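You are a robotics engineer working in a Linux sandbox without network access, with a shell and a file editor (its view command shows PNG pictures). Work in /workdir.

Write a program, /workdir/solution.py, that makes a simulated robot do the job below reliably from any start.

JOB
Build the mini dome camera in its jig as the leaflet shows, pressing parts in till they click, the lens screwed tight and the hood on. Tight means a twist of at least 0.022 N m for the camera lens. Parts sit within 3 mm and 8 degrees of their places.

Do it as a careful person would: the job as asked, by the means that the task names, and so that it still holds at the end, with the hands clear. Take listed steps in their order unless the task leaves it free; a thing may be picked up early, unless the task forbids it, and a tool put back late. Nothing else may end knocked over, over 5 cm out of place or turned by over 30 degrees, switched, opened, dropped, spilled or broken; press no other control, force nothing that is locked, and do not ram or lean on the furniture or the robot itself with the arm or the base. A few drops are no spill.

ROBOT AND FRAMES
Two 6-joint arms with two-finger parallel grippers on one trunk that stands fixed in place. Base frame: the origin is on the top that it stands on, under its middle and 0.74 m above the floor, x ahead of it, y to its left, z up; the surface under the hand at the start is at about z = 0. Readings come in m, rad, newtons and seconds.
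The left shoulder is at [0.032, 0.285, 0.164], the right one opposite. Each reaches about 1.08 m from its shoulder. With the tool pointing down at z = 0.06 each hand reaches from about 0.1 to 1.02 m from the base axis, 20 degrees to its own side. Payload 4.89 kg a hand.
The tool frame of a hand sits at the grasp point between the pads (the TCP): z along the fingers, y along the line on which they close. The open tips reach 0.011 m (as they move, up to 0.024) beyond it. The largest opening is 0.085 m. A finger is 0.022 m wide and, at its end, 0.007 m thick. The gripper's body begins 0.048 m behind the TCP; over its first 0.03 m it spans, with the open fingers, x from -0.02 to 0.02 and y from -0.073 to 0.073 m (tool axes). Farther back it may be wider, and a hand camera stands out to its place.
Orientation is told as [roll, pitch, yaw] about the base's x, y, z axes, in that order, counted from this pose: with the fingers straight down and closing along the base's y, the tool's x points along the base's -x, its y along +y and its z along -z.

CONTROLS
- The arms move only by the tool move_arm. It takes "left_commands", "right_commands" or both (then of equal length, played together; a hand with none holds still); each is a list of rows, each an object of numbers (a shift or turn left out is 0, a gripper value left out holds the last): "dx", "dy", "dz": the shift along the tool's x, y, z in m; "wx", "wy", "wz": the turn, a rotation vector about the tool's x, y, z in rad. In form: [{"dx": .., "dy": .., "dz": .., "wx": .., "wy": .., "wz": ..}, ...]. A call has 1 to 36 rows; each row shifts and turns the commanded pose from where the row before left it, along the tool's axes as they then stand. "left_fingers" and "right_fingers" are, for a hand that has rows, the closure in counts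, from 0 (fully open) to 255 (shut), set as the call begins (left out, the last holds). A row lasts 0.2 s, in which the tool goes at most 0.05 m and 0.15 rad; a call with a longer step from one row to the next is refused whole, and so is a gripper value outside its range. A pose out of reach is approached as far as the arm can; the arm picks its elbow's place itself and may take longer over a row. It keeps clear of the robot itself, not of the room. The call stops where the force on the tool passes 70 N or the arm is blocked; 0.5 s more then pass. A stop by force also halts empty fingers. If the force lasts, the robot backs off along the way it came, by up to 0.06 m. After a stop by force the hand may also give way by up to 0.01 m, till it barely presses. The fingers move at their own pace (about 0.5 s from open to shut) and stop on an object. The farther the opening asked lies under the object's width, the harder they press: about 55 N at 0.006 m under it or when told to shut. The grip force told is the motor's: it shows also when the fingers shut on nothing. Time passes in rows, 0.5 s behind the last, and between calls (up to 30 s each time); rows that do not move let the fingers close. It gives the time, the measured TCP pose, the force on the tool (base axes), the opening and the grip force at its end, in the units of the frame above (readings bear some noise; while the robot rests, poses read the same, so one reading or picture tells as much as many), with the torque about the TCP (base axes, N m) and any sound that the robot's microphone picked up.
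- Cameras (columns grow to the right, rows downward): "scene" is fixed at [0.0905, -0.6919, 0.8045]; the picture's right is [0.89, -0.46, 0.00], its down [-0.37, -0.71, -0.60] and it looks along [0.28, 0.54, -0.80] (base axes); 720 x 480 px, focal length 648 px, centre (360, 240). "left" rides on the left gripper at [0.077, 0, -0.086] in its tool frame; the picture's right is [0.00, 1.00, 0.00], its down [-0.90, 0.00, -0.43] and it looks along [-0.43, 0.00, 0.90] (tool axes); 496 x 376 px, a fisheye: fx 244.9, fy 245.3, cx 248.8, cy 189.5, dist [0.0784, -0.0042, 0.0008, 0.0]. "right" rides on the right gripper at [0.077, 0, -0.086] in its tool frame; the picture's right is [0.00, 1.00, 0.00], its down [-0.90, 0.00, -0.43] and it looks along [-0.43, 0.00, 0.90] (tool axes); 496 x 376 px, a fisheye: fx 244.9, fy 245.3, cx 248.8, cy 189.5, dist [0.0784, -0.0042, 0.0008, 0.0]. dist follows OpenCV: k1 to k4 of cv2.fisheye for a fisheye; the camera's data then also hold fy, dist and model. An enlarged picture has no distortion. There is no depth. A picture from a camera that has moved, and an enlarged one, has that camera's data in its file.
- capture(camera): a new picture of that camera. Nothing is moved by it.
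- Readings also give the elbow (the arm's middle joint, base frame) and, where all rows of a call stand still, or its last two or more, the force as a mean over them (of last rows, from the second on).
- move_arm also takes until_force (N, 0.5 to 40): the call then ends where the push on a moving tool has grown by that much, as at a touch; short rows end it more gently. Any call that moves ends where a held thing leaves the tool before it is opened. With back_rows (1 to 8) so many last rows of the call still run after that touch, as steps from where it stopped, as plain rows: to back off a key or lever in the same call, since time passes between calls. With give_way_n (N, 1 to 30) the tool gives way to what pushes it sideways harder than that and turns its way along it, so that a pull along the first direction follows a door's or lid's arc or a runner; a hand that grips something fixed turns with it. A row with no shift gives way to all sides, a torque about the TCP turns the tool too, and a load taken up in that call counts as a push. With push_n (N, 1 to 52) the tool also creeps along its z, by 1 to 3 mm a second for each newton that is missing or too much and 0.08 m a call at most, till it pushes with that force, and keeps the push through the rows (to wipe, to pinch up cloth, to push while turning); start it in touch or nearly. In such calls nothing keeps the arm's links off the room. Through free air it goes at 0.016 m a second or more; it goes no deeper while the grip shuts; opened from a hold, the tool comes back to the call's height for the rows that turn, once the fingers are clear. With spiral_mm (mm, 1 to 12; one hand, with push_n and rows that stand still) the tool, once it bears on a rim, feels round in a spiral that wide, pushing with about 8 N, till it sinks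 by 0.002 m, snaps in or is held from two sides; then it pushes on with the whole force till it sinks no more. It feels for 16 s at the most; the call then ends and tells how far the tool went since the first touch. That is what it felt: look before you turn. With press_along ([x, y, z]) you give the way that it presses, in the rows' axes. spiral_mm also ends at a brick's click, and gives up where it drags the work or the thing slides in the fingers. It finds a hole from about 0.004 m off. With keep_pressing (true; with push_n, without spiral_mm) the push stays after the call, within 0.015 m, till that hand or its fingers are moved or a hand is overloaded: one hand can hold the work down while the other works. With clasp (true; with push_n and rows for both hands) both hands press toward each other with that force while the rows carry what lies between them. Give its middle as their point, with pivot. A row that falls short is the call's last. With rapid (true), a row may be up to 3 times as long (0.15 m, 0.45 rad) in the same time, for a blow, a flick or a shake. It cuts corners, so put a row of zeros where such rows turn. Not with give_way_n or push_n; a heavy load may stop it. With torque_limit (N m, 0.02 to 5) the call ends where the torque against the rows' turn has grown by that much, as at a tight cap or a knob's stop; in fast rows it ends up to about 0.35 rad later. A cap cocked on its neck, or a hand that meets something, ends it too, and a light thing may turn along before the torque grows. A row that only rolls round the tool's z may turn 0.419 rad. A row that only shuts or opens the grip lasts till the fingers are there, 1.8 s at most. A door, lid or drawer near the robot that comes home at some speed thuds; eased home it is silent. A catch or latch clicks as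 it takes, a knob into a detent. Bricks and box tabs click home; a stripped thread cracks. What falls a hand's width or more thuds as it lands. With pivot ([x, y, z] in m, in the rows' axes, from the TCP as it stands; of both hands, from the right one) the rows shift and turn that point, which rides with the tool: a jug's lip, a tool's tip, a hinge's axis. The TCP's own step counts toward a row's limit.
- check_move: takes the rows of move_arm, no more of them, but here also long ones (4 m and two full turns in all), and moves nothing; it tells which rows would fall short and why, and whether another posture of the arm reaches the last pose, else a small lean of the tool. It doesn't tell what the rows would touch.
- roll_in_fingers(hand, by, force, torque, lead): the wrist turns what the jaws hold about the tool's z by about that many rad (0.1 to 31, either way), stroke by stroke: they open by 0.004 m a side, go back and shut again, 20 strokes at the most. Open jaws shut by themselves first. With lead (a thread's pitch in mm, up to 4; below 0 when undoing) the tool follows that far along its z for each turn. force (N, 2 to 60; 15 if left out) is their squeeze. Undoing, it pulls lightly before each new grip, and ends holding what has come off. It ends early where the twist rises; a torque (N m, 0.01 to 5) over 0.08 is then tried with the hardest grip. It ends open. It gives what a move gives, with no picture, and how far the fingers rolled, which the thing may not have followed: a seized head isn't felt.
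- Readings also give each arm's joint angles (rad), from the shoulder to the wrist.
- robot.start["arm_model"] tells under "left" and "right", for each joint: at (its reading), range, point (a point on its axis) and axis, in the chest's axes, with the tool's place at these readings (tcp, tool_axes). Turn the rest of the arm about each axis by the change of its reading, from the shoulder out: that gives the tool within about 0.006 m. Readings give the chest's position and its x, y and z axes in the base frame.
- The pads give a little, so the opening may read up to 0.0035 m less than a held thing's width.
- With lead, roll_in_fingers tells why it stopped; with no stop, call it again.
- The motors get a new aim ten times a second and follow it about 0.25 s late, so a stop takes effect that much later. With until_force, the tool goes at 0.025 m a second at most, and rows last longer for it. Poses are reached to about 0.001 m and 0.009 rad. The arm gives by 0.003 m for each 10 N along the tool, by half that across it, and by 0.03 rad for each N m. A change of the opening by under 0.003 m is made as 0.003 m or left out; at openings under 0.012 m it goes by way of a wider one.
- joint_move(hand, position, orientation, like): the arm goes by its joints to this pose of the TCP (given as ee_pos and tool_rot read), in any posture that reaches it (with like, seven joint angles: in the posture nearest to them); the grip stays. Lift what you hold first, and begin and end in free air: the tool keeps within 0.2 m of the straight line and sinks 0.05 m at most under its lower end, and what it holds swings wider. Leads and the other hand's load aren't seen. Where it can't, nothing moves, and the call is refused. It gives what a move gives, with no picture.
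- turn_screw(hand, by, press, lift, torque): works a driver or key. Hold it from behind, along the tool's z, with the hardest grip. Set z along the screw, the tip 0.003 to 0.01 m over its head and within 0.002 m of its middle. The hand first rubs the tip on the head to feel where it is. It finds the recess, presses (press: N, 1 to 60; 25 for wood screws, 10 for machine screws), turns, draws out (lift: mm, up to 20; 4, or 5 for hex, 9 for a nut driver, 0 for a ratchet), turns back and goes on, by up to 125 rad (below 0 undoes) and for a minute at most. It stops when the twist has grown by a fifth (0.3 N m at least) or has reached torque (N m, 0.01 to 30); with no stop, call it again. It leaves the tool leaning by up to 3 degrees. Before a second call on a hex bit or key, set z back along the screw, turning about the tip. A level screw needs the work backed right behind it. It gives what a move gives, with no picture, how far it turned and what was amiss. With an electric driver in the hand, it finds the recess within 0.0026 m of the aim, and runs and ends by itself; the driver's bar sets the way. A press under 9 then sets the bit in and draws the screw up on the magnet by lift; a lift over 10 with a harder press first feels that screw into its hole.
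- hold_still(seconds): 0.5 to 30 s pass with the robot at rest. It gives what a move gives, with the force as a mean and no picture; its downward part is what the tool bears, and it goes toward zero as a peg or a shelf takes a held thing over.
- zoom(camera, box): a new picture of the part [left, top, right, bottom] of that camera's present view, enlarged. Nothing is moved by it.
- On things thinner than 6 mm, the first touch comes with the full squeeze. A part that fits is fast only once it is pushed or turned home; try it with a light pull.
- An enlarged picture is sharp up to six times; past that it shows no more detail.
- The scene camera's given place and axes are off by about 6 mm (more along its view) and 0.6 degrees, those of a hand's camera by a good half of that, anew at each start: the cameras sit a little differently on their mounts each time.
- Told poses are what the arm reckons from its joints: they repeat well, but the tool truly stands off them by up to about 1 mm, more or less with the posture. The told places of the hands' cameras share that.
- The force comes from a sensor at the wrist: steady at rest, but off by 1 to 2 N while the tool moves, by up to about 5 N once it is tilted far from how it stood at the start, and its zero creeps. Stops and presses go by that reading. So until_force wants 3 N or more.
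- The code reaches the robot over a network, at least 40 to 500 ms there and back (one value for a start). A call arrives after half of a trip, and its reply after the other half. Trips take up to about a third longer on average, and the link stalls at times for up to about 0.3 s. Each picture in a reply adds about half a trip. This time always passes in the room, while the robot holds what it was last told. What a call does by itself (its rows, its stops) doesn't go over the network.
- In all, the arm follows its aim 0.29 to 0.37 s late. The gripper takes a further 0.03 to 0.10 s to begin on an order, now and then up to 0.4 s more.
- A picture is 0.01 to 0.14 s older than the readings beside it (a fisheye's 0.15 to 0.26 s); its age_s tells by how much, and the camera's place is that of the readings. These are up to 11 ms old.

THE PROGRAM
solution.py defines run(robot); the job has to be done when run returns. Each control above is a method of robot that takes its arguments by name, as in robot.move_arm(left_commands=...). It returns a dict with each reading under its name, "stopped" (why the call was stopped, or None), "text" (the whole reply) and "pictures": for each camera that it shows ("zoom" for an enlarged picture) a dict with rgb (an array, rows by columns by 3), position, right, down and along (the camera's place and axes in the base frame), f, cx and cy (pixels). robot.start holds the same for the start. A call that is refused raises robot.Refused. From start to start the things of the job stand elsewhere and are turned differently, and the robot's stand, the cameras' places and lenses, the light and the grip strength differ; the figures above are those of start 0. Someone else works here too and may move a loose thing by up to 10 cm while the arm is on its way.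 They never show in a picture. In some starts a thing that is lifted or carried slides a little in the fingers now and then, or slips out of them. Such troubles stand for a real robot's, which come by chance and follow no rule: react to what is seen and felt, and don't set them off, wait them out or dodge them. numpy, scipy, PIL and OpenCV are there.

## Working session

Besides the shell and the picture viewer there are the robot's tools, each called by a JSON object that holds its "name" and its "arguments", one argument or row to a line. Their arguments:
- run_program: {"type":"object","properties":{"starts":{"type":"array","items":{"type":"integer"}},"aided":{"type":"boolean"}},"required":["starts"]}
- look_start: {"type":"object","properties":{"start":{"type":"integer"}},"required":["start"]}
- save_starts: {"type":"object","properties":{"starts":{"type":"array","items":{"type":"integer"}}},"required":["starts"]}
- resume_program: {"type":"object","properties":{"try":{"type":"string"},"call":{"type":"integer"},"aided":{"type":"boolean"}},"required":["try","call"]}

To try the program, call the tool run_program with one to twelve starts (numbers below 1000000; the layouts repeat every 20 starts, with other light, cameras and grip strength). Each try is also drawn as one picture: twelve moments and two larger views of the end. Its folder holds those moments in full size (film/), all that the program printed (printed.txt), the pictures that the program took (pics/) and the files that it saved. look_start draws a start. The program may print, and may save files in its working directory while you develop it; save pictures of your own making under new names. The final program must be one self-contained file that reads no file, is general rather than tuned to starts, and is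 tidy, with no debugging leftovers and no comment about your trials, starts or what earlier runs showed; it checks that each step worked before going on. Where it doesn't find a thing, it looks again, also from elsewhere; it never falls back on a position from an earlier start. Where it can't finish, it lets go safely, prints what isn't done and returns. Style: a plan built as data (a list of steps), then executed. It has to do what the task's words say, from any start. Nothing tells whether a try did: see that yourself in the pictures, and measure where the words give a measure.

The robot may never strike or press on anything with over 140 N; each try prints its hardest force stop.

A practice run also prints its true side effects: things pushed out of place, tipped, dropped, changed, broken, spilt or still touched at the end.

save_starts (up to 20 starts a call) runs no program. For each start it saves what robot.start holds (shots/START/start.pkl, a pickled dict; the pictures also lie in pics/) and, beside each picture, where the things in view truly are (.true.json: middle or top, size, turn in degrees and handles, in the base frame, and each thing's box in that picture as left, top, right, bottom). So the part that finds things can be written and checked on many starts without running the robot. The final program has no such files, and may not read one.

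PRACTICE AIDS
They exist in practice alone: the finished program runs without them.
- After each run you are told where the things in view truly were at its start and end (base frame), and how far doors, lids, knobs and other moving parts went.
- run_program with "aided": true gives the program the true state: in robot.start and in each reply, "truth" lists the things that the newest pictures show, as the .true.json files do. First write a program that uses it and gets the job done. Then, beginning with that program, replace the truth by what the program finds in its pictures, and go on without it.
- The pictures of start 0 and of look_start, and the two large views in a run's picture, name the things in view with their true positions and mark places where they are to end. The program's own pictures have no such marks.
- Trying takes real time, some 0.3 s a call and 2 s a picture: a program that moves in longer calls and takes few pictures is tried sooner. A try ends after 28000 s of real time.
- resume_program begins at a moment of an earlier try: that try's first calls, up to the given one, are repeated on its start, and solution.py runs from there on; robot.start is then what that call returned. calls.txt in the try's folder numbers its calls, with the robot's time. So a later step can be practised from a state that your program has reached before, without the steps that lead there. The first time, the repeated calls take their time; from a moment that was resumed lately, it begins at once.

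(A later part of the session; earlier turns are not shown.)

```bash
cd /workdir; ls dev; wc -l dev/*.py; cat dev/a_geometry.py
```

```text
a_geometry.py
b_kit.py
build.py
c_view.py
d_arms.py
data.py
e_bench.py
fit9.pkl
fit_all.py
fit_base.py
fitdims.py
lib0.py
meas.py
meas2.py
mounts006.pkl
mounts008.pkl
poses008.pkl
r.py
tail_collect.py
tail_reach.py
test_survey.py
tools.py
  195 dev/a_geometry.py
  142 dev/b_kit.py
    4 dev/build.py
  263 dev/c_view.py
  146 dev/d_arms.py
   12 dev/data.py
  147 dev/e_bench.py
  114 dev/fit_all.py
   23 dev/fit_base.py
   47 dev/fitdims.py
   46 dev/lib0.py
   29 dev/meas.py
   11 dev/meas2.py
   23 dev/r.py
   42 dev/tail_collect.py
   22 dev/tail_reach.py
   32 dev/test_survey.py
   24 dev/tools.py
 1322 total
"""Builds the mini dome camera in its jig, as its leaflet shows."""
from dataclasses import dataclass
from functools import cached_property

import cv2
import numpy as np
from numpy.lib.stride_tricks import sliding_window_view
from scipy.optimize import least_squares
from scipy.spatial import ConvexHull, cKDTree
from scipy.spatial.transform import Rotation

MM = 0.001
X, Y, Z = np.eye(3)


# ---------------------------------------------------------------- poses (4 x 4 matrices)

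def turn(vector):
    return Rotation.from_rotvec(vector).as_matrix()


def pose(position=(0, 0, 0), rotation=np.eye(3)):
    result = np.eye(4)
    result[:3, :3], result[:3, 3] = rotation, position
    return result


def spin(angle, axis=Z):
    return pose(rotation=turn(angle * np.asarray(axis)))


def inverse(a):
    return pose(-a[:3, :3].T @ a[:3, 3], a[:3, :3].T)


def apply(a, points):
    return np.asarray(points) @ a[:3, :3].T + a[:3, 3]


def unit(v):
    return v / (np.linalg.norm(v, axis=-1, keepdims=True) + 1e-12)


def turn_between(a, b):
    """The rotation vector, in base axes, that turns pose a into pose b."""
    return Rotation.from_matrix(b[:3, :3] @ a[:3, :3].T).as_rotvec()


def distance(a, b):
    return float(np.linalg.norm(a[:3, 3] - b[:3, 3]))


def angle_between(u, v):
    return float(np.arccos(np.clip(unit(u) @ unit(v), -1, 1)))


def shortest_turn(u, v):
    """The rotation matrix that takes direction u to direction v the shortest way."""
    axis = np.cross(u, v)
    if np.linalg.norm(axis) < 1e-9:
        axis = np.cross(u, X if abs(u[0]) < 0.9 else Y)
    return turn(unit(axis) * angle_between(u, v))


def nudged(a, step):
    """Pose a, shifted by step[:3] and turned about its own origin by step[3:], in base axes."""
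    return pose(a[:3, 3] + step[:3], turn(step[3:]) @ a[:3, :3])


def shifted(a, offset):
    return pose(a[:3, 3] + offset, a[:3, :3])


# ---------------------------------------------------------------- shapes (drawn in mm)

def circle(radius, z, at=(0, 0), count=48):
    angles = np.arange(count) * 2 * np.pi / count
    return np.stack([at[0] + radius * np.cos(angles), at[1] + radius * np.sin(angles), np.full(count, z)], 1)


def rectangle(length, width, z, at=(0, 0)):
    corners = np.array([[1, 1], [-1, 1], [-1, -1], [1, -1]]) * [length / 2, width / 2] + at
    return np.c_[corners, np.full(4, z)]


def loft(loops, paint, place=np.eye(4)):
    """A solid skinned over loops that run up its outside; paint names one colour, or one a band."""
    paints = [paint] * len(loops) if isinstance(paint, str) else paint
    return apply(place, np.array(loops, float)) * MM, paints


def lathe(profile, paint, at=(0, 0), count=48, place=np.eye(4)):
    return loft([circle(r, z, at, count) for r, z in profile], paint, place)


def block(length, width, low, high, paint, at=(0, 0), place=np.eye(4)):
    sizes = [(0, 0, low), (length, width, low), (length, width, high), (0, 0, high)]
    return loft([rectangle(*size, at) for size in sizes], paint, place)


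def rod(radius, low, high, paint, at=(0, 0), count=24, place=np.eye(4)):
    return lathe([(0, low), (radius, low), (radius, high), (0, high)], paint, at, count, place)


def tube(outer, inner, low, high, paint, at=(0, 0), count=48):
    return lathe([(inner, low), (outer, low), (outer, high), (inner, high)], paint, at, count)


def frame(outer, inner, low, high, paint, at=(0, 0)):
    sizes = [(*inner, low), (*outer, low), (*outer, high), (*inner, high)]
    return loft([rectangle(*size, at) for size in sizes], paint)


class Shape:
    """Solids as four-sided faces, with the edges between them and a cloud of surface points."""

    def __init__(self, *solids):
        quads, paints, edges, sides = [], [], [], []
        for loops, paint in solids:
            onward = np.roll(loops, -1, 1)
            above = np.roll(loops, -1, 0)
            number = len(paints) + np.arange(loops.size // 3).reshape(loops.shape[:2])
            quads.append(np.stack([loops, onward, np.roll(onward, -1, 0), above], 2).reshape(-1, 4, 3))
            paints += list(np.repeat(paint, loops.shape[1]))
            for end, axis in ((onward, 0), (above, 1)):
                edges.append(np.stack([loops, end], 2).reshape(-1, 2, 3))
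                sides.append(np.stack([number, np.roll(number, 1, axis)], 2).reshape(-1, 2))
        quads, paints, edges, sides = np.vstack(quads), np.array(paints), np.vstack(edges), np.vstack(sides)
        normals = np.cross(quads[:, 2] - quads[:, 0], quads[:, 3] - quads[:, 1])
        areas = np.linalg.norm(normals, axis=1) / 2
        real = areas > 1e-11
        keep = real[sides].all(1) & (np.linalg.norm(edges[:, 1] - edges[:, 0], axis=1) > 1e-6)
        self.edges, self.sides = edges[keep], (np.cumsum(real) - 1)[sides[keep]]
        self.quads, self.paints, self.areas, self.normals = quads[real], paints[real], areas[real], unit(normals[real])
        one, other = self.sides.T
        self.crease = ((self.normals[one] * self.normals[other]).sum(1) < 0.8) | (self.paints[one] != self.paints[other])
        corners = self.quads.reshape(-1, 3)
        self.middle = (corners.min(0) + corners.max(0)) / 2
        self.radius = np.linalg.norm(corners - self.middle, axis=1).max()
        self.corners = np.unique(corners.round(5), axis=0)

    def scatter(self, count):
        """Evenly strewn surface points, and the face that each lies on."""
        order = np.arange(count) + 0.5
        faces = np.searchsorted(np.cumsum(self.areas), order / count * self.areas.sum())
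        u, v = (order * 0.7548777 % 1)[:, None], (order * 0.5698403 % 1)[:, None]
        a, b, c, d = self.quads[faces].transpose(1, 0, 2)
        return (a + u * (b - a)) * (1 - v) + (d + u * (c - d)) * v, faces

    def cloud(self, spacing=1.5 * MM):
        points = np.vstack([self.corners, self.scatter(int(2 * self.areas.sum() / spacing ** 2))[0]])
        return points[np.unique(np.round(points / spacing), axis=0, return_index=True)[1]]

    def faces_toward(self, place, eye):
        local = apply(inverse(place), eye)
        return ((local - self.quads[:, 0]) * self.normals).sum(1) > 0


def in_sight(points, eye, bodies):
    """Which of the points the eye sees past the bodies, given as (shape, pose) pairs."""
    seen = np.ones(len(points), bool)
    rays = unit(points - eye).astype(np.float32)
    ranges = np.linalg.norm(points - eye, axis=1)
    for shape, place in bodies:
        middle = apply(place, shape.middle) - eye
        near = np.flatnonzero(seen & (np.linalg.norm(np.cross(rays, middle), axis=1) < shape.radius))
        if not len(near):
            continue
        front = shape.faces_toward(place, eye)
        quads = apply(place, shape.quads[front]) - eye
        normals = shape.normals[front] @ place[:3, :3].T
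        walls = unit(np.cross(quads, np.roll(quads, -1, 1))).astype(np.float32)
        within = rays[near] @ walls[:, 0].T <= 1e-6
        for side in (1, 2, 3):
            within &= rays[near] @ walls[:, side].T <= 1e-6
        ray, face = np.nonzero(within)
        ray = near[ray]
        slope = np.minimum((rays[ray] * normals[face]).sum(1), -1e-6)
        depth = (quads[face, 0] * normals[face]).sum(1) / slope
        seen[ray[(ranges[ray] - depth) * -slope > 0.12 * MM]] = False
    return seen


def outline(shape, place, eye, spacing):
    """Points, in the shape's frame, along its creases and its silhouette, with their directions."""
    front = shape.faces_toward(place, eye)[shape.sides]
    edges = shape.edges[(front[:, 0] != front[:, 1]) | (shape.crease & front.any(1))]
    spans = edges[:, 1] - edges[:, 0]
    sight = unit(apply(inverse(place), eye) - edges[:, 0])
    lengths = np.linalg.norm(np.cross(spans, sight), axis=1)
    ends = np.cumsum(lengths)
    marks = np.arange(spacing / 2, ends[-1], spacing)
    which = np.searchsorted(ends, marks)
    share = (ends[which] - marks) / lengths[which]
    return edges[which, 1] - share[:, None] * spans[which], unit(spans[which])
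```

```bash
cd /workdir/dev; cat b_kit.py
```

```text
# ---------------------------------------------------------------- the kit (mm; each part stands on z = 0 as it is fitted)

def can(radius, height, paint):
    profile = [(0, 0), (radius - 0.7, 0), (radius, 0.7), (radius, height - 0.5), (radius - 0.5, height), (0, height)]
    return lathe(profile, paint, count=24)


def draw_base():
    dish = [(0, 0), (49.9, 0), (49.9, 9.9), (45.8, 9.9), (45.8, 16.5), (45, 18), (43.2, 18), (42, 14.3), (0, 14.3)]
    post = [(0, 14), (9, 14), (9, 25.1), (8, 26.1), (6, 26.1), (6, 30.1), (4.9, 31), (0, 31)]
    return Shape(tube(55.9, 50.5, 0, 6.1, "cream"), lathe(dish, "white"), lathe(post, "metal", count=24),
                 block(7.3, 11.7, 14, 17.7, "white", (-40, 0)),
                 rod(3.8, 45, 63.6, "dark", place=pose(5 * Z, turn(np.pi / 2 * Y))))


def draw_circuit_board():
    angles = np.radians(np.r_[np.linspace(-168.5, 168.5, 46), 176, -176])
    round_about = np.c_[np.cos(angles), np.sin(angles)]
    rim = np.vstack([41.5 * round_about[:-2], [(-35.2, 6.8), (-35.2, -6.8)]])
    hole = 9.4 * round_about
    plate = [np.c_[loop, np.full(48, z)] for loop, z in ((hole, 0), (rim, 0), (rim, 1.9), (hole, 1.9))]
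    slot = [(18.8, 6.6, 1.9), (23, 11, 1.9), (23, 11, 6.9), (20.4, 7.7, 6.9), (18.8, 6.6, 6.1)]
    chips = [(-21, 0, 12, 12), (-19, 18, 10, 6), (4, 17, 8, 4), (18, 6, 5, 8), (18, -18, 8, 10), (0, -17, 5, 5),
             (-20, -17, 6, 8)]
    return Shape(loft(plate, "green"), loft([rectangle(*size, (0, -34)) for size in slot], "cream"),
                 tube(8.5, 6.4, 1.9, 5.9, "cream", (0, 32.9), 24), tube(6.5, 4.4, 1.9, 5.9, "cream", (23.3, 23.3), 24),
                 block(12, 15.8, 1.9, 13.9, "metal", (33.1, 0)),
                 *(block(length, width, 1.9, 2.8, "dark", (x, y)) for x, y, length, width in chips))


def draw_power_module():
    return Shape(block(18, 5.8, 0, 6.3, "dark"), block(19.8, 5.8, 6.3, 17.1, "blue"), block(10.2, 6.4, 8.1, 15.1, "dark"))


def draw_pan_ring():
    solids = [tube(27.1, 6.3, 0, 6, "dark", count=24)]
    for y in (-21.5, 21.5):
        solids.append(block(13.9, 3, 6, 22.2, "dark", (0, y)))
        for side in (-1, 1):
            levels = [(0, 22.2, 5.15), (3.6, 22.2, 5.15), (3.6, 29.3, 5.15), (2.1, 30.9, 5.9), (0, 30.9, 5.9)]
            solids.append(loft([rectangle(size, 3 * (size > 0), z, (side * x, y)) for size, z, x in levels], "dark"))
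    return Shape(*solids)


def draw_eyeball():
    ball = [circle(18.9 * np.cos(a), 19.9 + 18.9 * np.sin(a)) for a in np.linspace(-1.134, 0.491, 9)]
    square = 9 * circle(1, 0) / np.abs(circle(1, 0)).max(1, keepdims=True)
    loops = [circle(0, 0), circle(8, 0), *ball, square + 28.8 * Z, square + 21.8 * Z, circle(0, 21.8)]
    return Shape(loft(loops, "dark"), *(rod(3, 17, 23.3, "metal", count=16, place=pose(19.85 * Z, turn(angle * X)))
                                        for angle in (-np.pi / 2, np.pi / 2)))


def draw_lamp():
    bead = [(0, 4), *((1.8 * np.cos(a), 4.3 + 1.8 * np.sin(a)) for a in np.linspace(-0.17, np.pi / 2, 5))]
    diodes = [lathe(bead, "red", at[:2], 12) for at in circle(12.35, 0, count=12)]
    return Shape(tube(16, 7.95, 0, 4, "red"), *diodes)


def draw_lens():
    profile = [(0, 0), (4.4, 0), (5.3, 0.8), (5.3, 6.1), (8.5, 6.1), (8.5, 15.6), (4.5, 15.6), (0, 15.6)]
    return Shape(lathe(profile, ["dark"] * 6 + ["glass"] * 2, count=24))


def draw_hood():
    bubble = [(29.5 * np.cos(a), 47.5 + 29.5 * np.sin(a)) for a in np.linspace(-0.25, np.pi / 2, 8)]
    shell = [(46.5, 0), (49.8, 0), (49.8, 24), (47.9, 28), (45.2, 31), (30.7, 40)]
    return Shape(lathe([*shell, *bubble, (0, 40), (28, 38), (46.5, 24)], ["white"] * 6 + ["glass"] * 9 + ["white"] * 2))


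def draw_stands():
    """What is fixed to the kit board, in the frame of the base."""
    holders = [(10, 6.8, 15, 175), (8, 4.7, 15, 235), (8.5, 5.5, 170, -145), (16, 12.4, 10, -210)]
    return Shape(rod(23.8, 0, 10, "cream", (125, 150)), rod(8.2, 10, 12.8, "cream", (125, 150)),
                 rod(11.5, 0, 10, "cream", (105, -180)), frame((26, 13.6), (19.5, 7.6), 0, 4, "cream", (15, 115)),
                 *(block(108, 6, 0, 8, "cream", (125, y)) for y in (260, 310)),
                 *(tube(outer, inner, 0, 4, "cream", (x, y), 24) for outer, inner, x, y in holders))


@dataclass(frozen=True)
class Pinch:
    """Where the pads can meet a part (mm): between which faces, and how far the tips go past the middle."""
    middle: tuple
    closing: tuple
    width: float
    depth: float


class Part:
    """A part of the kit; symmetry counts the turns about z that leave it the same (0: it is round)."""

    def __init__(self, name, shape, paint, symmetry, seat, pinches=(), either_way_up=False):
        self.name, self.shape, self.paint, self.symmetry, self.pinches = name, shape, paint, symmetry, pinches
        self.seat = pose(MM * np.array(seat))
        self.cloud = shape.cloud()
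        self.attitudes = [down for down in self.ways_to_rest() if not either_way_up or down[2] < 0.9]

    def spins(self, steps=24):
        count = self.symmetry or steps
        return [spin(2 * np.pi * number / count) for number in range(count)]

    def ways_to_rest(self):
        """The directions, in the part's frame, that can point down as it rests; upright comes first."""
        faces = ConvexHull(self.shape.corners).equations
        weight = self.shape.scatter(500)[0].mean(0)
        feet = weight - faces[:, :3] * (faces @ np.r_[weight, 1])[:, None]
        steady = faces[(np.c_[feet, np.ones(len(feet))] @ faces.T).max(1) < 0.1 * MM]
        heights, found = -steady @ np.r_[weight, 1], [-Z]
        for down in steady[np.argsort(heights), :3][np.sort(heights) < 3.6 * heights.min()]:
            if max((turned[:3, :3] @ down @ np.transpose(found)).max() for turned in self.spins()) < np.cos(0.4):
                found.append(down)
        return found


BASE = Part("base", draw_base(), "pale", 1, (0, 0, 0))
RING = Part("sealing ring", Shape(tube(49.85, 46.4, 0, 2.9, "orange")), "orange", 0, (0, 0, 9.9),
            [Pinch((0, 47.5, 1.45), Y, 4.8, 2)], either_way_up=True)
CIRCUIT_BOARD = Part("circuit board", draw_circuit_board(), "green", 1, (0, 0, 14.3),
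                     [Pinch((33.1, 0, 10), X, 12, 4.5), Pinch((33.1, 0, 10), Y, 15.8, 3.5)])
MICROPHONE = Part("microphone", Shape(can(3.9, 14, "gold"), rod(3.3, 14, 14.15, "dark", count=12)), "gold", 0,
                  (23.3, 23.3, 16.2), [Pinch((0, 0, 11), Y, 7.9, 3.2), Pinch((0, 0, 3), Y, 7.9, 3.2)])
SPEAKER = Part("speaker", Shape(can(5.9, 13.2, "dark")), "dark", 0, (0, 32.9, 16.2),
               [Pinch((0, 0, 10.2), Y, 11.9, 3.5), Pinch((0, 0, 2.5), Y, 11.9, 3.2)], either_way_up=True)
POWER_MODULE = Part("power module", draw_power_module(), "blue", 2, (0, -34, 16.2),
                    [Pinch((0, 0, 12.5), Y, 6.4, 4), Pinch((0, 0, 3), X, 18, 2.2), Pinch((0, 0, 3), Y, 6.4, 3)])
PAN_RING = Part("pan ring", draw_pan_ring(), "dark", 2, (0, 0, 26.1),
                [Pinch((0, 0, 18), Y, 46, 8), Pinch((0, 0, 3), X, 54.2, 2.2)])
EYEBALL = Part("eyeball", draw_eyeball(), "dark", 2, (0, 0, 32), [Pinch((0, 0, 19.9), X, 37.8, 7)])
SENSOR = Part("image sensor", Shape(block(17, 17, 0, 5.5, "dark"), tube(7.5, 5.85, 5.5, 16.9, "dark", count=24)),
              "dark", 4, (0, 0, 53.8), [Pinch((0, 0, 13.5), Y, 15, 4), Pinch((0, 0, 2.7), Y, 17, 2.2)])
LAMP = Part("lamp ring", draw_lamp(), "red", 12, (0, 0, 60.8), [Pinch((0, 0, 2.2), Y, 32, 1.5)])
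LENS = Part("lens", draw_lens(), "dark", 0, (0, 0, 64.6), [Pinch((0, 0, 12), Y, 17, 4), Pinch((0, 0, 2.8), Y, 10.6, 2.6)])
LINER = Part("liner", Shape(tube(26.8, 24.8, 0, 26.8, "dark")), "dark", 0, (0, 0, 32.1),
             [Pinch((0, 0, 20), Y, 53.6, 8), Pinch((0, 0, 5), Y, 53.6, 4)], either_way_up=True)
HOOD = Part("hood", draw_hood(), "pale", 0, (0, 0, 12.8), [Pinch((0, 0, 47.5), Y, 59, 5.5)])
LOOK_ALIKES = ([CIRCUIT_BOARD], [RING], [HOOD], [LAMP], [MICROPHONE], [POWER_MODULE], [LINER, PAN_RING, EYEBALL],
               [SENSOR, LENS, SPEAKER])
KIT_BOARD = Shape(block(300, 720, -8, 0, "board", (60, 0)))
STANDS = draw_stands()
LEAFLET = Shape(block(305, 420, -0.5, 0, "white", (152.5, 0), pose(3.8 * Z, turn(-np.pi / 3 * Y))))
BOARD_TOP = 8 * MM
```

```bash
cd /workdir/dev; cat c_view.py
```

```text
# ---------------------------------------------------------------- pictures and fitting shapes to them

# Colours as log(red / green), log(blue / green) and log(brightness), each against the kit board's: mean, then spread.
COLOURS = {
    "board": ((0.00, 0.00, 0.00), (0.04, 0.04, 0.35)),
    "pale": ((0.17, -0.18, 0.15), (0.05, 0.07, 0.40)),
    "dark": ((0.11, -0.08, -1.00), (0.07, 0.08, 0.42)),
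    "blue": ((-0.10, 0.24, -0.50), (0.10, 0.11, 0.40)),
    "gold": ((0.34, -0.80, -0.45), (0.10, 0.28, 0.50)),
    "green": ((-0.40, -0.48, -0.70), (0.22, 0.16, 0.45)),
    "orange": ((0.74, -0.56, -0.35), (0.14, 0.18, 0.45)),
    "red": ((0.65, -0.12, -0.45), (0.24, 0.08, 0.45)),
}
LOOKS = {"white": "pale", "cream": "pale", "metal": "pale", "glass": "dark"}


def board_colour(pictures):
    """The kit board's colour as one camera shows it: the bluest large area in its pictures."""
    pixels = np.vstack([cv2.blur(rgb, (7, 7))[::4, ::4].reshape(-1, 3) for rgb in pictures]) + 6.0
    blueness = pixels[:, 2] / pixels[:, 1]
    return np.median(pixels[blueness > np.percentile(blueness, 96) * 0.975], axis=0)


def sample(image, pixels):
    """The image's values at pixel positions, given as an array (rows, columns, 2)."""
    pixels = pixels.astype(np.float32) - 0.5
    return cv2.remap(image, pixels[..., 0], pixels[..., 1], cv2.INTER_LINEAR, borderMode=cv2.BORDER_REPLICATE)


def cut_out(maps, corner, size):
    """A window of the maps, with zeros where it lies outside them."""
    window = np.zeros((len(maps), *size[::-1]), np.float32)
    low, high = np.clip([corner, corner + size], 0, maps.shape[:0:-1])
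    if (high > low).all():
        (left, top), (right, bottom) = low - corner, high - corner
        window[:, top:bottom, left:right] = maps[:, low[1]:high[1], low[0]:high[0]]
    return window


def camera_pose(picture):
    axes = np.transpose([picture["right"], picture["down"], picture["along"]])
    return pose(picture["position"], Rotation.from_matrix(axes).as_matrix())


class View:
    """An enlarged picture of a hand camera, with the bodies that stood in its way."""

    def __init__(self, picture, mount, bodies=(), board_colour=None):
        self.told = camera_pose(picture)
        self.camera = self.told @ mount
        self.focal, self.centre = picture["f"], np.array([picture["cx"], picture["cy"]])
        self.rgb = np.ascontiguousarray(picture["rgb"])
        self.size = np.array(self.rgb.shape[1::-1])
        self.bodies, self.board_colour, self.reduced = list(bodies), board_colour, {}
        self.tone = cv2.GaussianBlur(np.sqrt(self.rgb.astype(np.float32) + 4), (0, 0), 1.0)
        self.grain = float(np.median(np.linalg.norm(np.diff(self.tone, axis=0), axis=2))) + 0.004

    @property
    def eye(self):
        return self.camera[:3, 3]

    def project(self, points, camera=None):
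        local = apply(inverse(self.camera if camera is None else camera), points)
        return self.centre + self.focal * local[..., :2] / local[..., 2:]

    def on_level(self, pixels, z):
        """Where the rays through these pixels meet the level z."""
        flat = (np.asarray(pixels, float) - self.centre) / self.focal
        rays = np.concatenate([flat, np.ones_like(flat[..., :1])], -1) @ self.camera[:3, :3].T
        return self.eye + rays * (z - self.eye[2]) / rays[..., 2:]

    def covers(self, pixels, margin=3):
        return ((pixels > margin) & (pixels < self.size - margin)).all(-1)

    def sees(self, point, margin=0):
        return self.pixel_size(point) > 0 and bool(self.covers(self.project(point), margin))

    def pixel_size(self, point):
        return float((point - self.eye) @ self.camera[:3, 2]) / self.focal

    @cached_property
    def colour_maps(self):
        """For each colour, how likely each pixel is to have it."""
        logs = np.log((cv2.GaussianBlur(self.rgb.astype(np.float32), (0, 0), 1.0) + 6) / np.float32(self.board_colour))
        hue = np.stack([logs[..., 0] - logs[..., 1], logs[..., 2] - logs[..., 1], logs.mean(2)])
        odds = np.array([(1 + (((hue - mean[:, None, None]) / spread[:, None, None]) ** 2).sum(0) / 8) ** -5.5 / spread.prod()
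                         for mean, spread in np.float32(list(COLOURS.values()))])
        return odds / odds.sum(0)

    def clues(self, shrink):
        """Shrunk maps of edges in eight directions and of the colours: above zero for, below zero against."""
        if shrink not in self.reduced:
            def shrunk(image):
                return cv2.resize(image, None, fx=1 / shrink, fy=1 / shrink, interpolation=cv2.INTER_AREA)

            across, down = (cv2.Sobel(shrunk(self.tone), -1, *order) / 8 for order in ((1, 0), (0, 1)))
            cosine, sine = (across ** 2 - down ** 2).sum(2), 2 * (across * down).sum(2)
            power, near = np.hypot(cosine, sine) + 1e-9, np.ones((3, 3))
            ridges = power / (power + (4 * self.grain) ** 2 * shrink) * power / cv2.dilate(power, near)
            facing = [np.maximum(0, cosine * np.cos(a) + sine * np.sin(a)) / power for a in np.arange(8) * np.pi / 4]
            edges = [cv2.GaussianBlur(cv2.dilate(np.float32(ridges * each ** 2), near), (0, 0), 1.0) for each in facing]
            self.reduced[shrink] = np.array([*edges, *map(shrunk, self.colour_maps)]) - np.float32(0.3)
        return self.reduced[shrink]

    def patches(self, colour, z, size):
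        """The middle, on the level z, and the length of each patch that has a colour, in shade or under glare too."""
        maps = dict(zip(COLOURS, self.colour_maps))
        masks = [cv2.morphologyEx(maps[colour], cv2.MORPH_CLOSE, np.ones((5, 5))) > 0.5]
        masks += [maps["board"] < 0.5] * (colour in ("dark", "pale"))
        if colour == "dark":
            span = int(1.2 * size / self.pixel_size(self.on_level(self.centre, z)))
            masks.append(cv2.morphologyEx(np.log(self.tone.mean(2)), cv2.MORPH_BLACKHAT, np.ones((span, span))) > 0.17)
        for mask in masks:
            mask = cv2.morphologyEx(np.uint8(mask), cv2.MORPH_OPEN, np.ones((3, 3)))
            for border in cv2.findContours(mask, cv2.RETR_LIST, cv2.CHAIN_APPROX_SIMPLE)[0]:
                middle, radius = cv2.minEnclosingCircle(border)
                if -cv2.contourArea(border, True) > (0.1 if colour == "orange" else 0.7) * radius ** 2:
                    point = self.on_level(middle, z)
                    yield point, 2 * radius * self.pixel_size(point)

    def spill(self, shape, place, colour):
        """How much of a colour shows just outside a shape, where there should be none."""
        rim = cv2.convexHull(np.float32(self.project(apply(place, shape.corners))))[:, 0]
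        rim = np.vstack([rim, (rim + np.roll(rim, 1, 0)) / 2])
        middle = (rim.min(0) + rim.max(0)) / 2
        return float(sample(self.colour_maps[list(COLOURS).index(colour)], (middle + 1.3 * (rim - middle))[None]).mean())

    def faces_of(self, shape, place, count, others=()):
        """Pixels of visible surface points, their colours, and weights that add up to the share that nothing hides."""
        points, faces = shape.scatter(count)
        points, keep = apply(place, points), shape.faces_toward(place, self.eye)[faces]
        keep[keep] = in_sight(points[keep], self.eye, [(shape, place)])
        colours = np.array([list(COLOURS).index(LOOKS.get(paint, paint)) for paint in shape.paints[faces[keep]]], int)
        weights = np.bincount(colours)[colours] ** -0.5
        free = in_sight(points[keep], self.eye, [*self.bodies, *others])
        return self.project(points[keep][free]), colours[free], weights[free] / (weights.sum() + 1e-9)

    def evidence(self, shape, place, offsets, others=()):
        """How far the picture speaks for the shape lying at each of the offsets from a place."""
        middle = apply(place, shape.middle) if shape.radius < 0.1 else self.on_level(self.centre, place[2, 3])
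        size = min(shape.radius, 55 * MM)
        shrink = max(1.0, round(size / self.pixel_size(middle) / 15) / 2)
        _, pixels, normals = self.edges_of(shape, place, 50 * shape.radius / size, others, margin=-200)
        dots, colours, weights = self.faces_of(shape, place, 200, others)
        layers = np.r_[np.round(np.arctan2(normals[:, 1], normals[:, 0]) * 8 / np.pi).astype(int) % 8, 8 + colours]
        weights = np.r_[np.full(len(pixels), 0.6 * weights.sum() / (len(pixels) + 5)), 0.4 * weights].astype(np.float32)
        spots = (np.clip(np.vstack([pixels, dots]), -200, self.size + 200) // shrink).astype(int)
        shifts = np.round((self.project(middle + offsets) - self.project(middle)) / shrink).astype(int)
        if not len(spots):
            return np.zeros(len(offsets))
        corner, window = spots.min(0) + shifts.min(0), np.ptp(shifts, axis=0) + 1
        maps = cut_out(self.clues(shrink), corner, np.ptp(spots, axis=0) + window)
        spots, shifts = spots - spots.min(0), shifts - shifts.min(0)
        total = np.tensordot(weights, sliding_window_view(maps, window[::-1], (1, 2))[layers, spots[:, 1], spots[:, 0]], 1)
        return total[shifts[:, 1], shifts[:, 0]]

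    def edges_of(self, shape, place, count, others=(), margin=3):
        """Visible outline points of a shape (its own frame), their pixels and their normals there."""
        points, directions = outline(shape, place, self.eye, 2 * np.pi * shape.radius / count)
        world = apply(place, points)
        pixels = self.project(world)
        keep = self.covers(pixels, margin)
        keep[keep] = in_sight(world[keep], self.eye, [*self.bodies, *others, (shape, place)])
        along = unit(self.project(apply(place, points + 1e-4 * directions)) - pixels)
        return points[keep], pixels[keep], along[keep][:, ::-1] * [1, -1]

    def nearest_edges(self, pixels, normals, reach):
        """For each outline point: how far along its normal the picture has an edge, and how clear it is."""
        steps = np.arange(-np.ceil(reach) - 2, np.ceil(reach) + 2.1, 0.5)
        line = pixels[:, None] + steps[:, None] * normals[:, None]
        aside = (normals[:, ::-1] * [1.5, -1.5])[:, None]
        tones = (sample(self.tone, line - aside) + sample(self.tone, line) + sample(self.tone, line + aside)) / 3
        slope = np.linalg.norm(tones[:, 2:] - tones[:, :-2], axis=2)
        before, here, after = slope[:, :-2], slope[:, 1:-1], slope[:, 2:]
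        offsets = steps[2:-2]
        clearness = here ** 2 / (here ** 2 + (4 * self.grain) ** 2)
        merit = ((here >= before) & (here > after)) * clearness * here ** 0.4 * np.exp(-(offsets / reach) ** 2)
        best = np.arange(len(pixels)), merit.argmax(1)
        bend = np.minimum(before[best] - 2 * here[best] + after[best], -1e-9)
        found = offsets[best[1]] + np.clip(0.25 * (before[best] - after[best]) / bend, -0.5, 0.5)
        return found, clearness[best] * (merit[best] > 0)


def adjust(shape, views, arrange, spreads, reaches, others=(), start=None, count=110):
    """Finds the values for which arrange(values) -> (pose, cameras) lays the shape on the pictures' edges.

    spreads tells how far each value is expected to lie from zero. Also gives the share of the outline that is met.
    """
    values, spreads, support = np.zeros(len(spreads)) if start is None else start, np.asarray(spreads, float), 0.0
    for reach in reaches:
        place, cameras = arrange(values)
        pairs = []
        for number, (view, camera) in enumerate(zip(views, cameras)):
            view.camera = camera
            points, pixels, normals = view.edges_of(shape, place, count, others)
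            if len(points):
                found, clearness = view.nearest_edges(pixels, normals, reach)
                pairs.append((number, points, normals, (pixels * normals).sum(1) + found, clearness))
        if not pairs:
            return values, 0.0

        def misses(trial):
            place, cameras = arrange(trial)
            return np.concatenate([(views[n].project(apply(place, points), cameras[n]) * normals).sum(1) - aim
                                   for n, points, normals, aim, _ in pairs])

        clearness = np.concatenate([pair[-1] for pair in pairs])
        miss = misses(values)
        slopes = np.stack([(misses(values + 1e-5 * row) - miss) / 1e-5 for row in np.eye(len(values))], 1)
        step = np.zeros(len(values))
        for _ in range(4):
            weights = 0.1 * clearness / (1 + ((miss + slopes @ step) / (0.3 * reach)) ** 2)
            step = -np.linalg.solve(slopes.T @ (weights[:, None] * slopes) + np.diag(spreads ** -2),
                                    slopes.T @ (weights * miss) + values / spreads ** 2)
        values = values + step
        support = float(np.mean(clearness * np.exp(-((miss + slopes @ step) / 1.5) ** 2)))
    for view, camera in zip(views, arrange(values)[1]):
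        view.camera = camera
    return values, support


def refine(shape, place, views, spreads, slack, others=()):
    """The pose that fits the pictures best, from one that is off by the slack at most, and its merit from 0 to 1."""
    centred, cameras = place @ pose(shape.middle), [view.camera for view in views]

    def arrange(values):
        return nudged(centred, values) @ pose(-shape.middle), cameras

    reach = np.clip(slack / min(view.pixel_size(centred[:3, 3]) for view in views), 3, 25)
    values, support = adjust(shape, views, arrange, spreads, np.geomspace(reach, 2, 6), others)
    place, agreement, count = arrange(values)[0], 0.0, 1e-6
    for view in views:
        dots, colours, weights = view.faces_of(shape, place, 300, others)
        inside = view.covers(dots)
        columns, rows = dots[inside].astype(int).T
        agreement += weights[inside] @ view.colour_maps[colours[inside], rows, columns]
        count += weights[inside].sum()
    return place, (0.65 * support + 0.35 * agreement / count) * min(1.0, count / 0.6)


def best(fits):
    return max(fits, key=lambda fit: fit[1], default=(None, 0.0))


def lattice(span, step, heights=(0.0,)):
    side = np.arange(-span, span + step / 2, step)
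    return np.stack(np.meshgrid(side, side, heights), -1).reshape(-1, 3)


def match(shape, guesses, offsets, views, spreads, others=(), tries=3):
    """The best pose, and its merit, among guesses that may each be shifted by one of the offsets."""
    ranked = []
    for place in guesses:
        near = [view for view in views if view.sees(apply(place, shape.middle))]
        if near:
            total = sum(view.evidence(shape, place, offsets, others) for view in near) / len(near)
            total -= np.abs(offsets[:, 2])
            ranked.append((total.max(), shifted(place, offsets[total.argmax()]), near))
    ranked.sort(key=lambda entry: -entry[0])
    slack = 0.13 * min(shape.radius, 55 * MM)
    return best(refine(shape, place, near, spreads, slack, others) for _, place, near in ranked[:tries])
```

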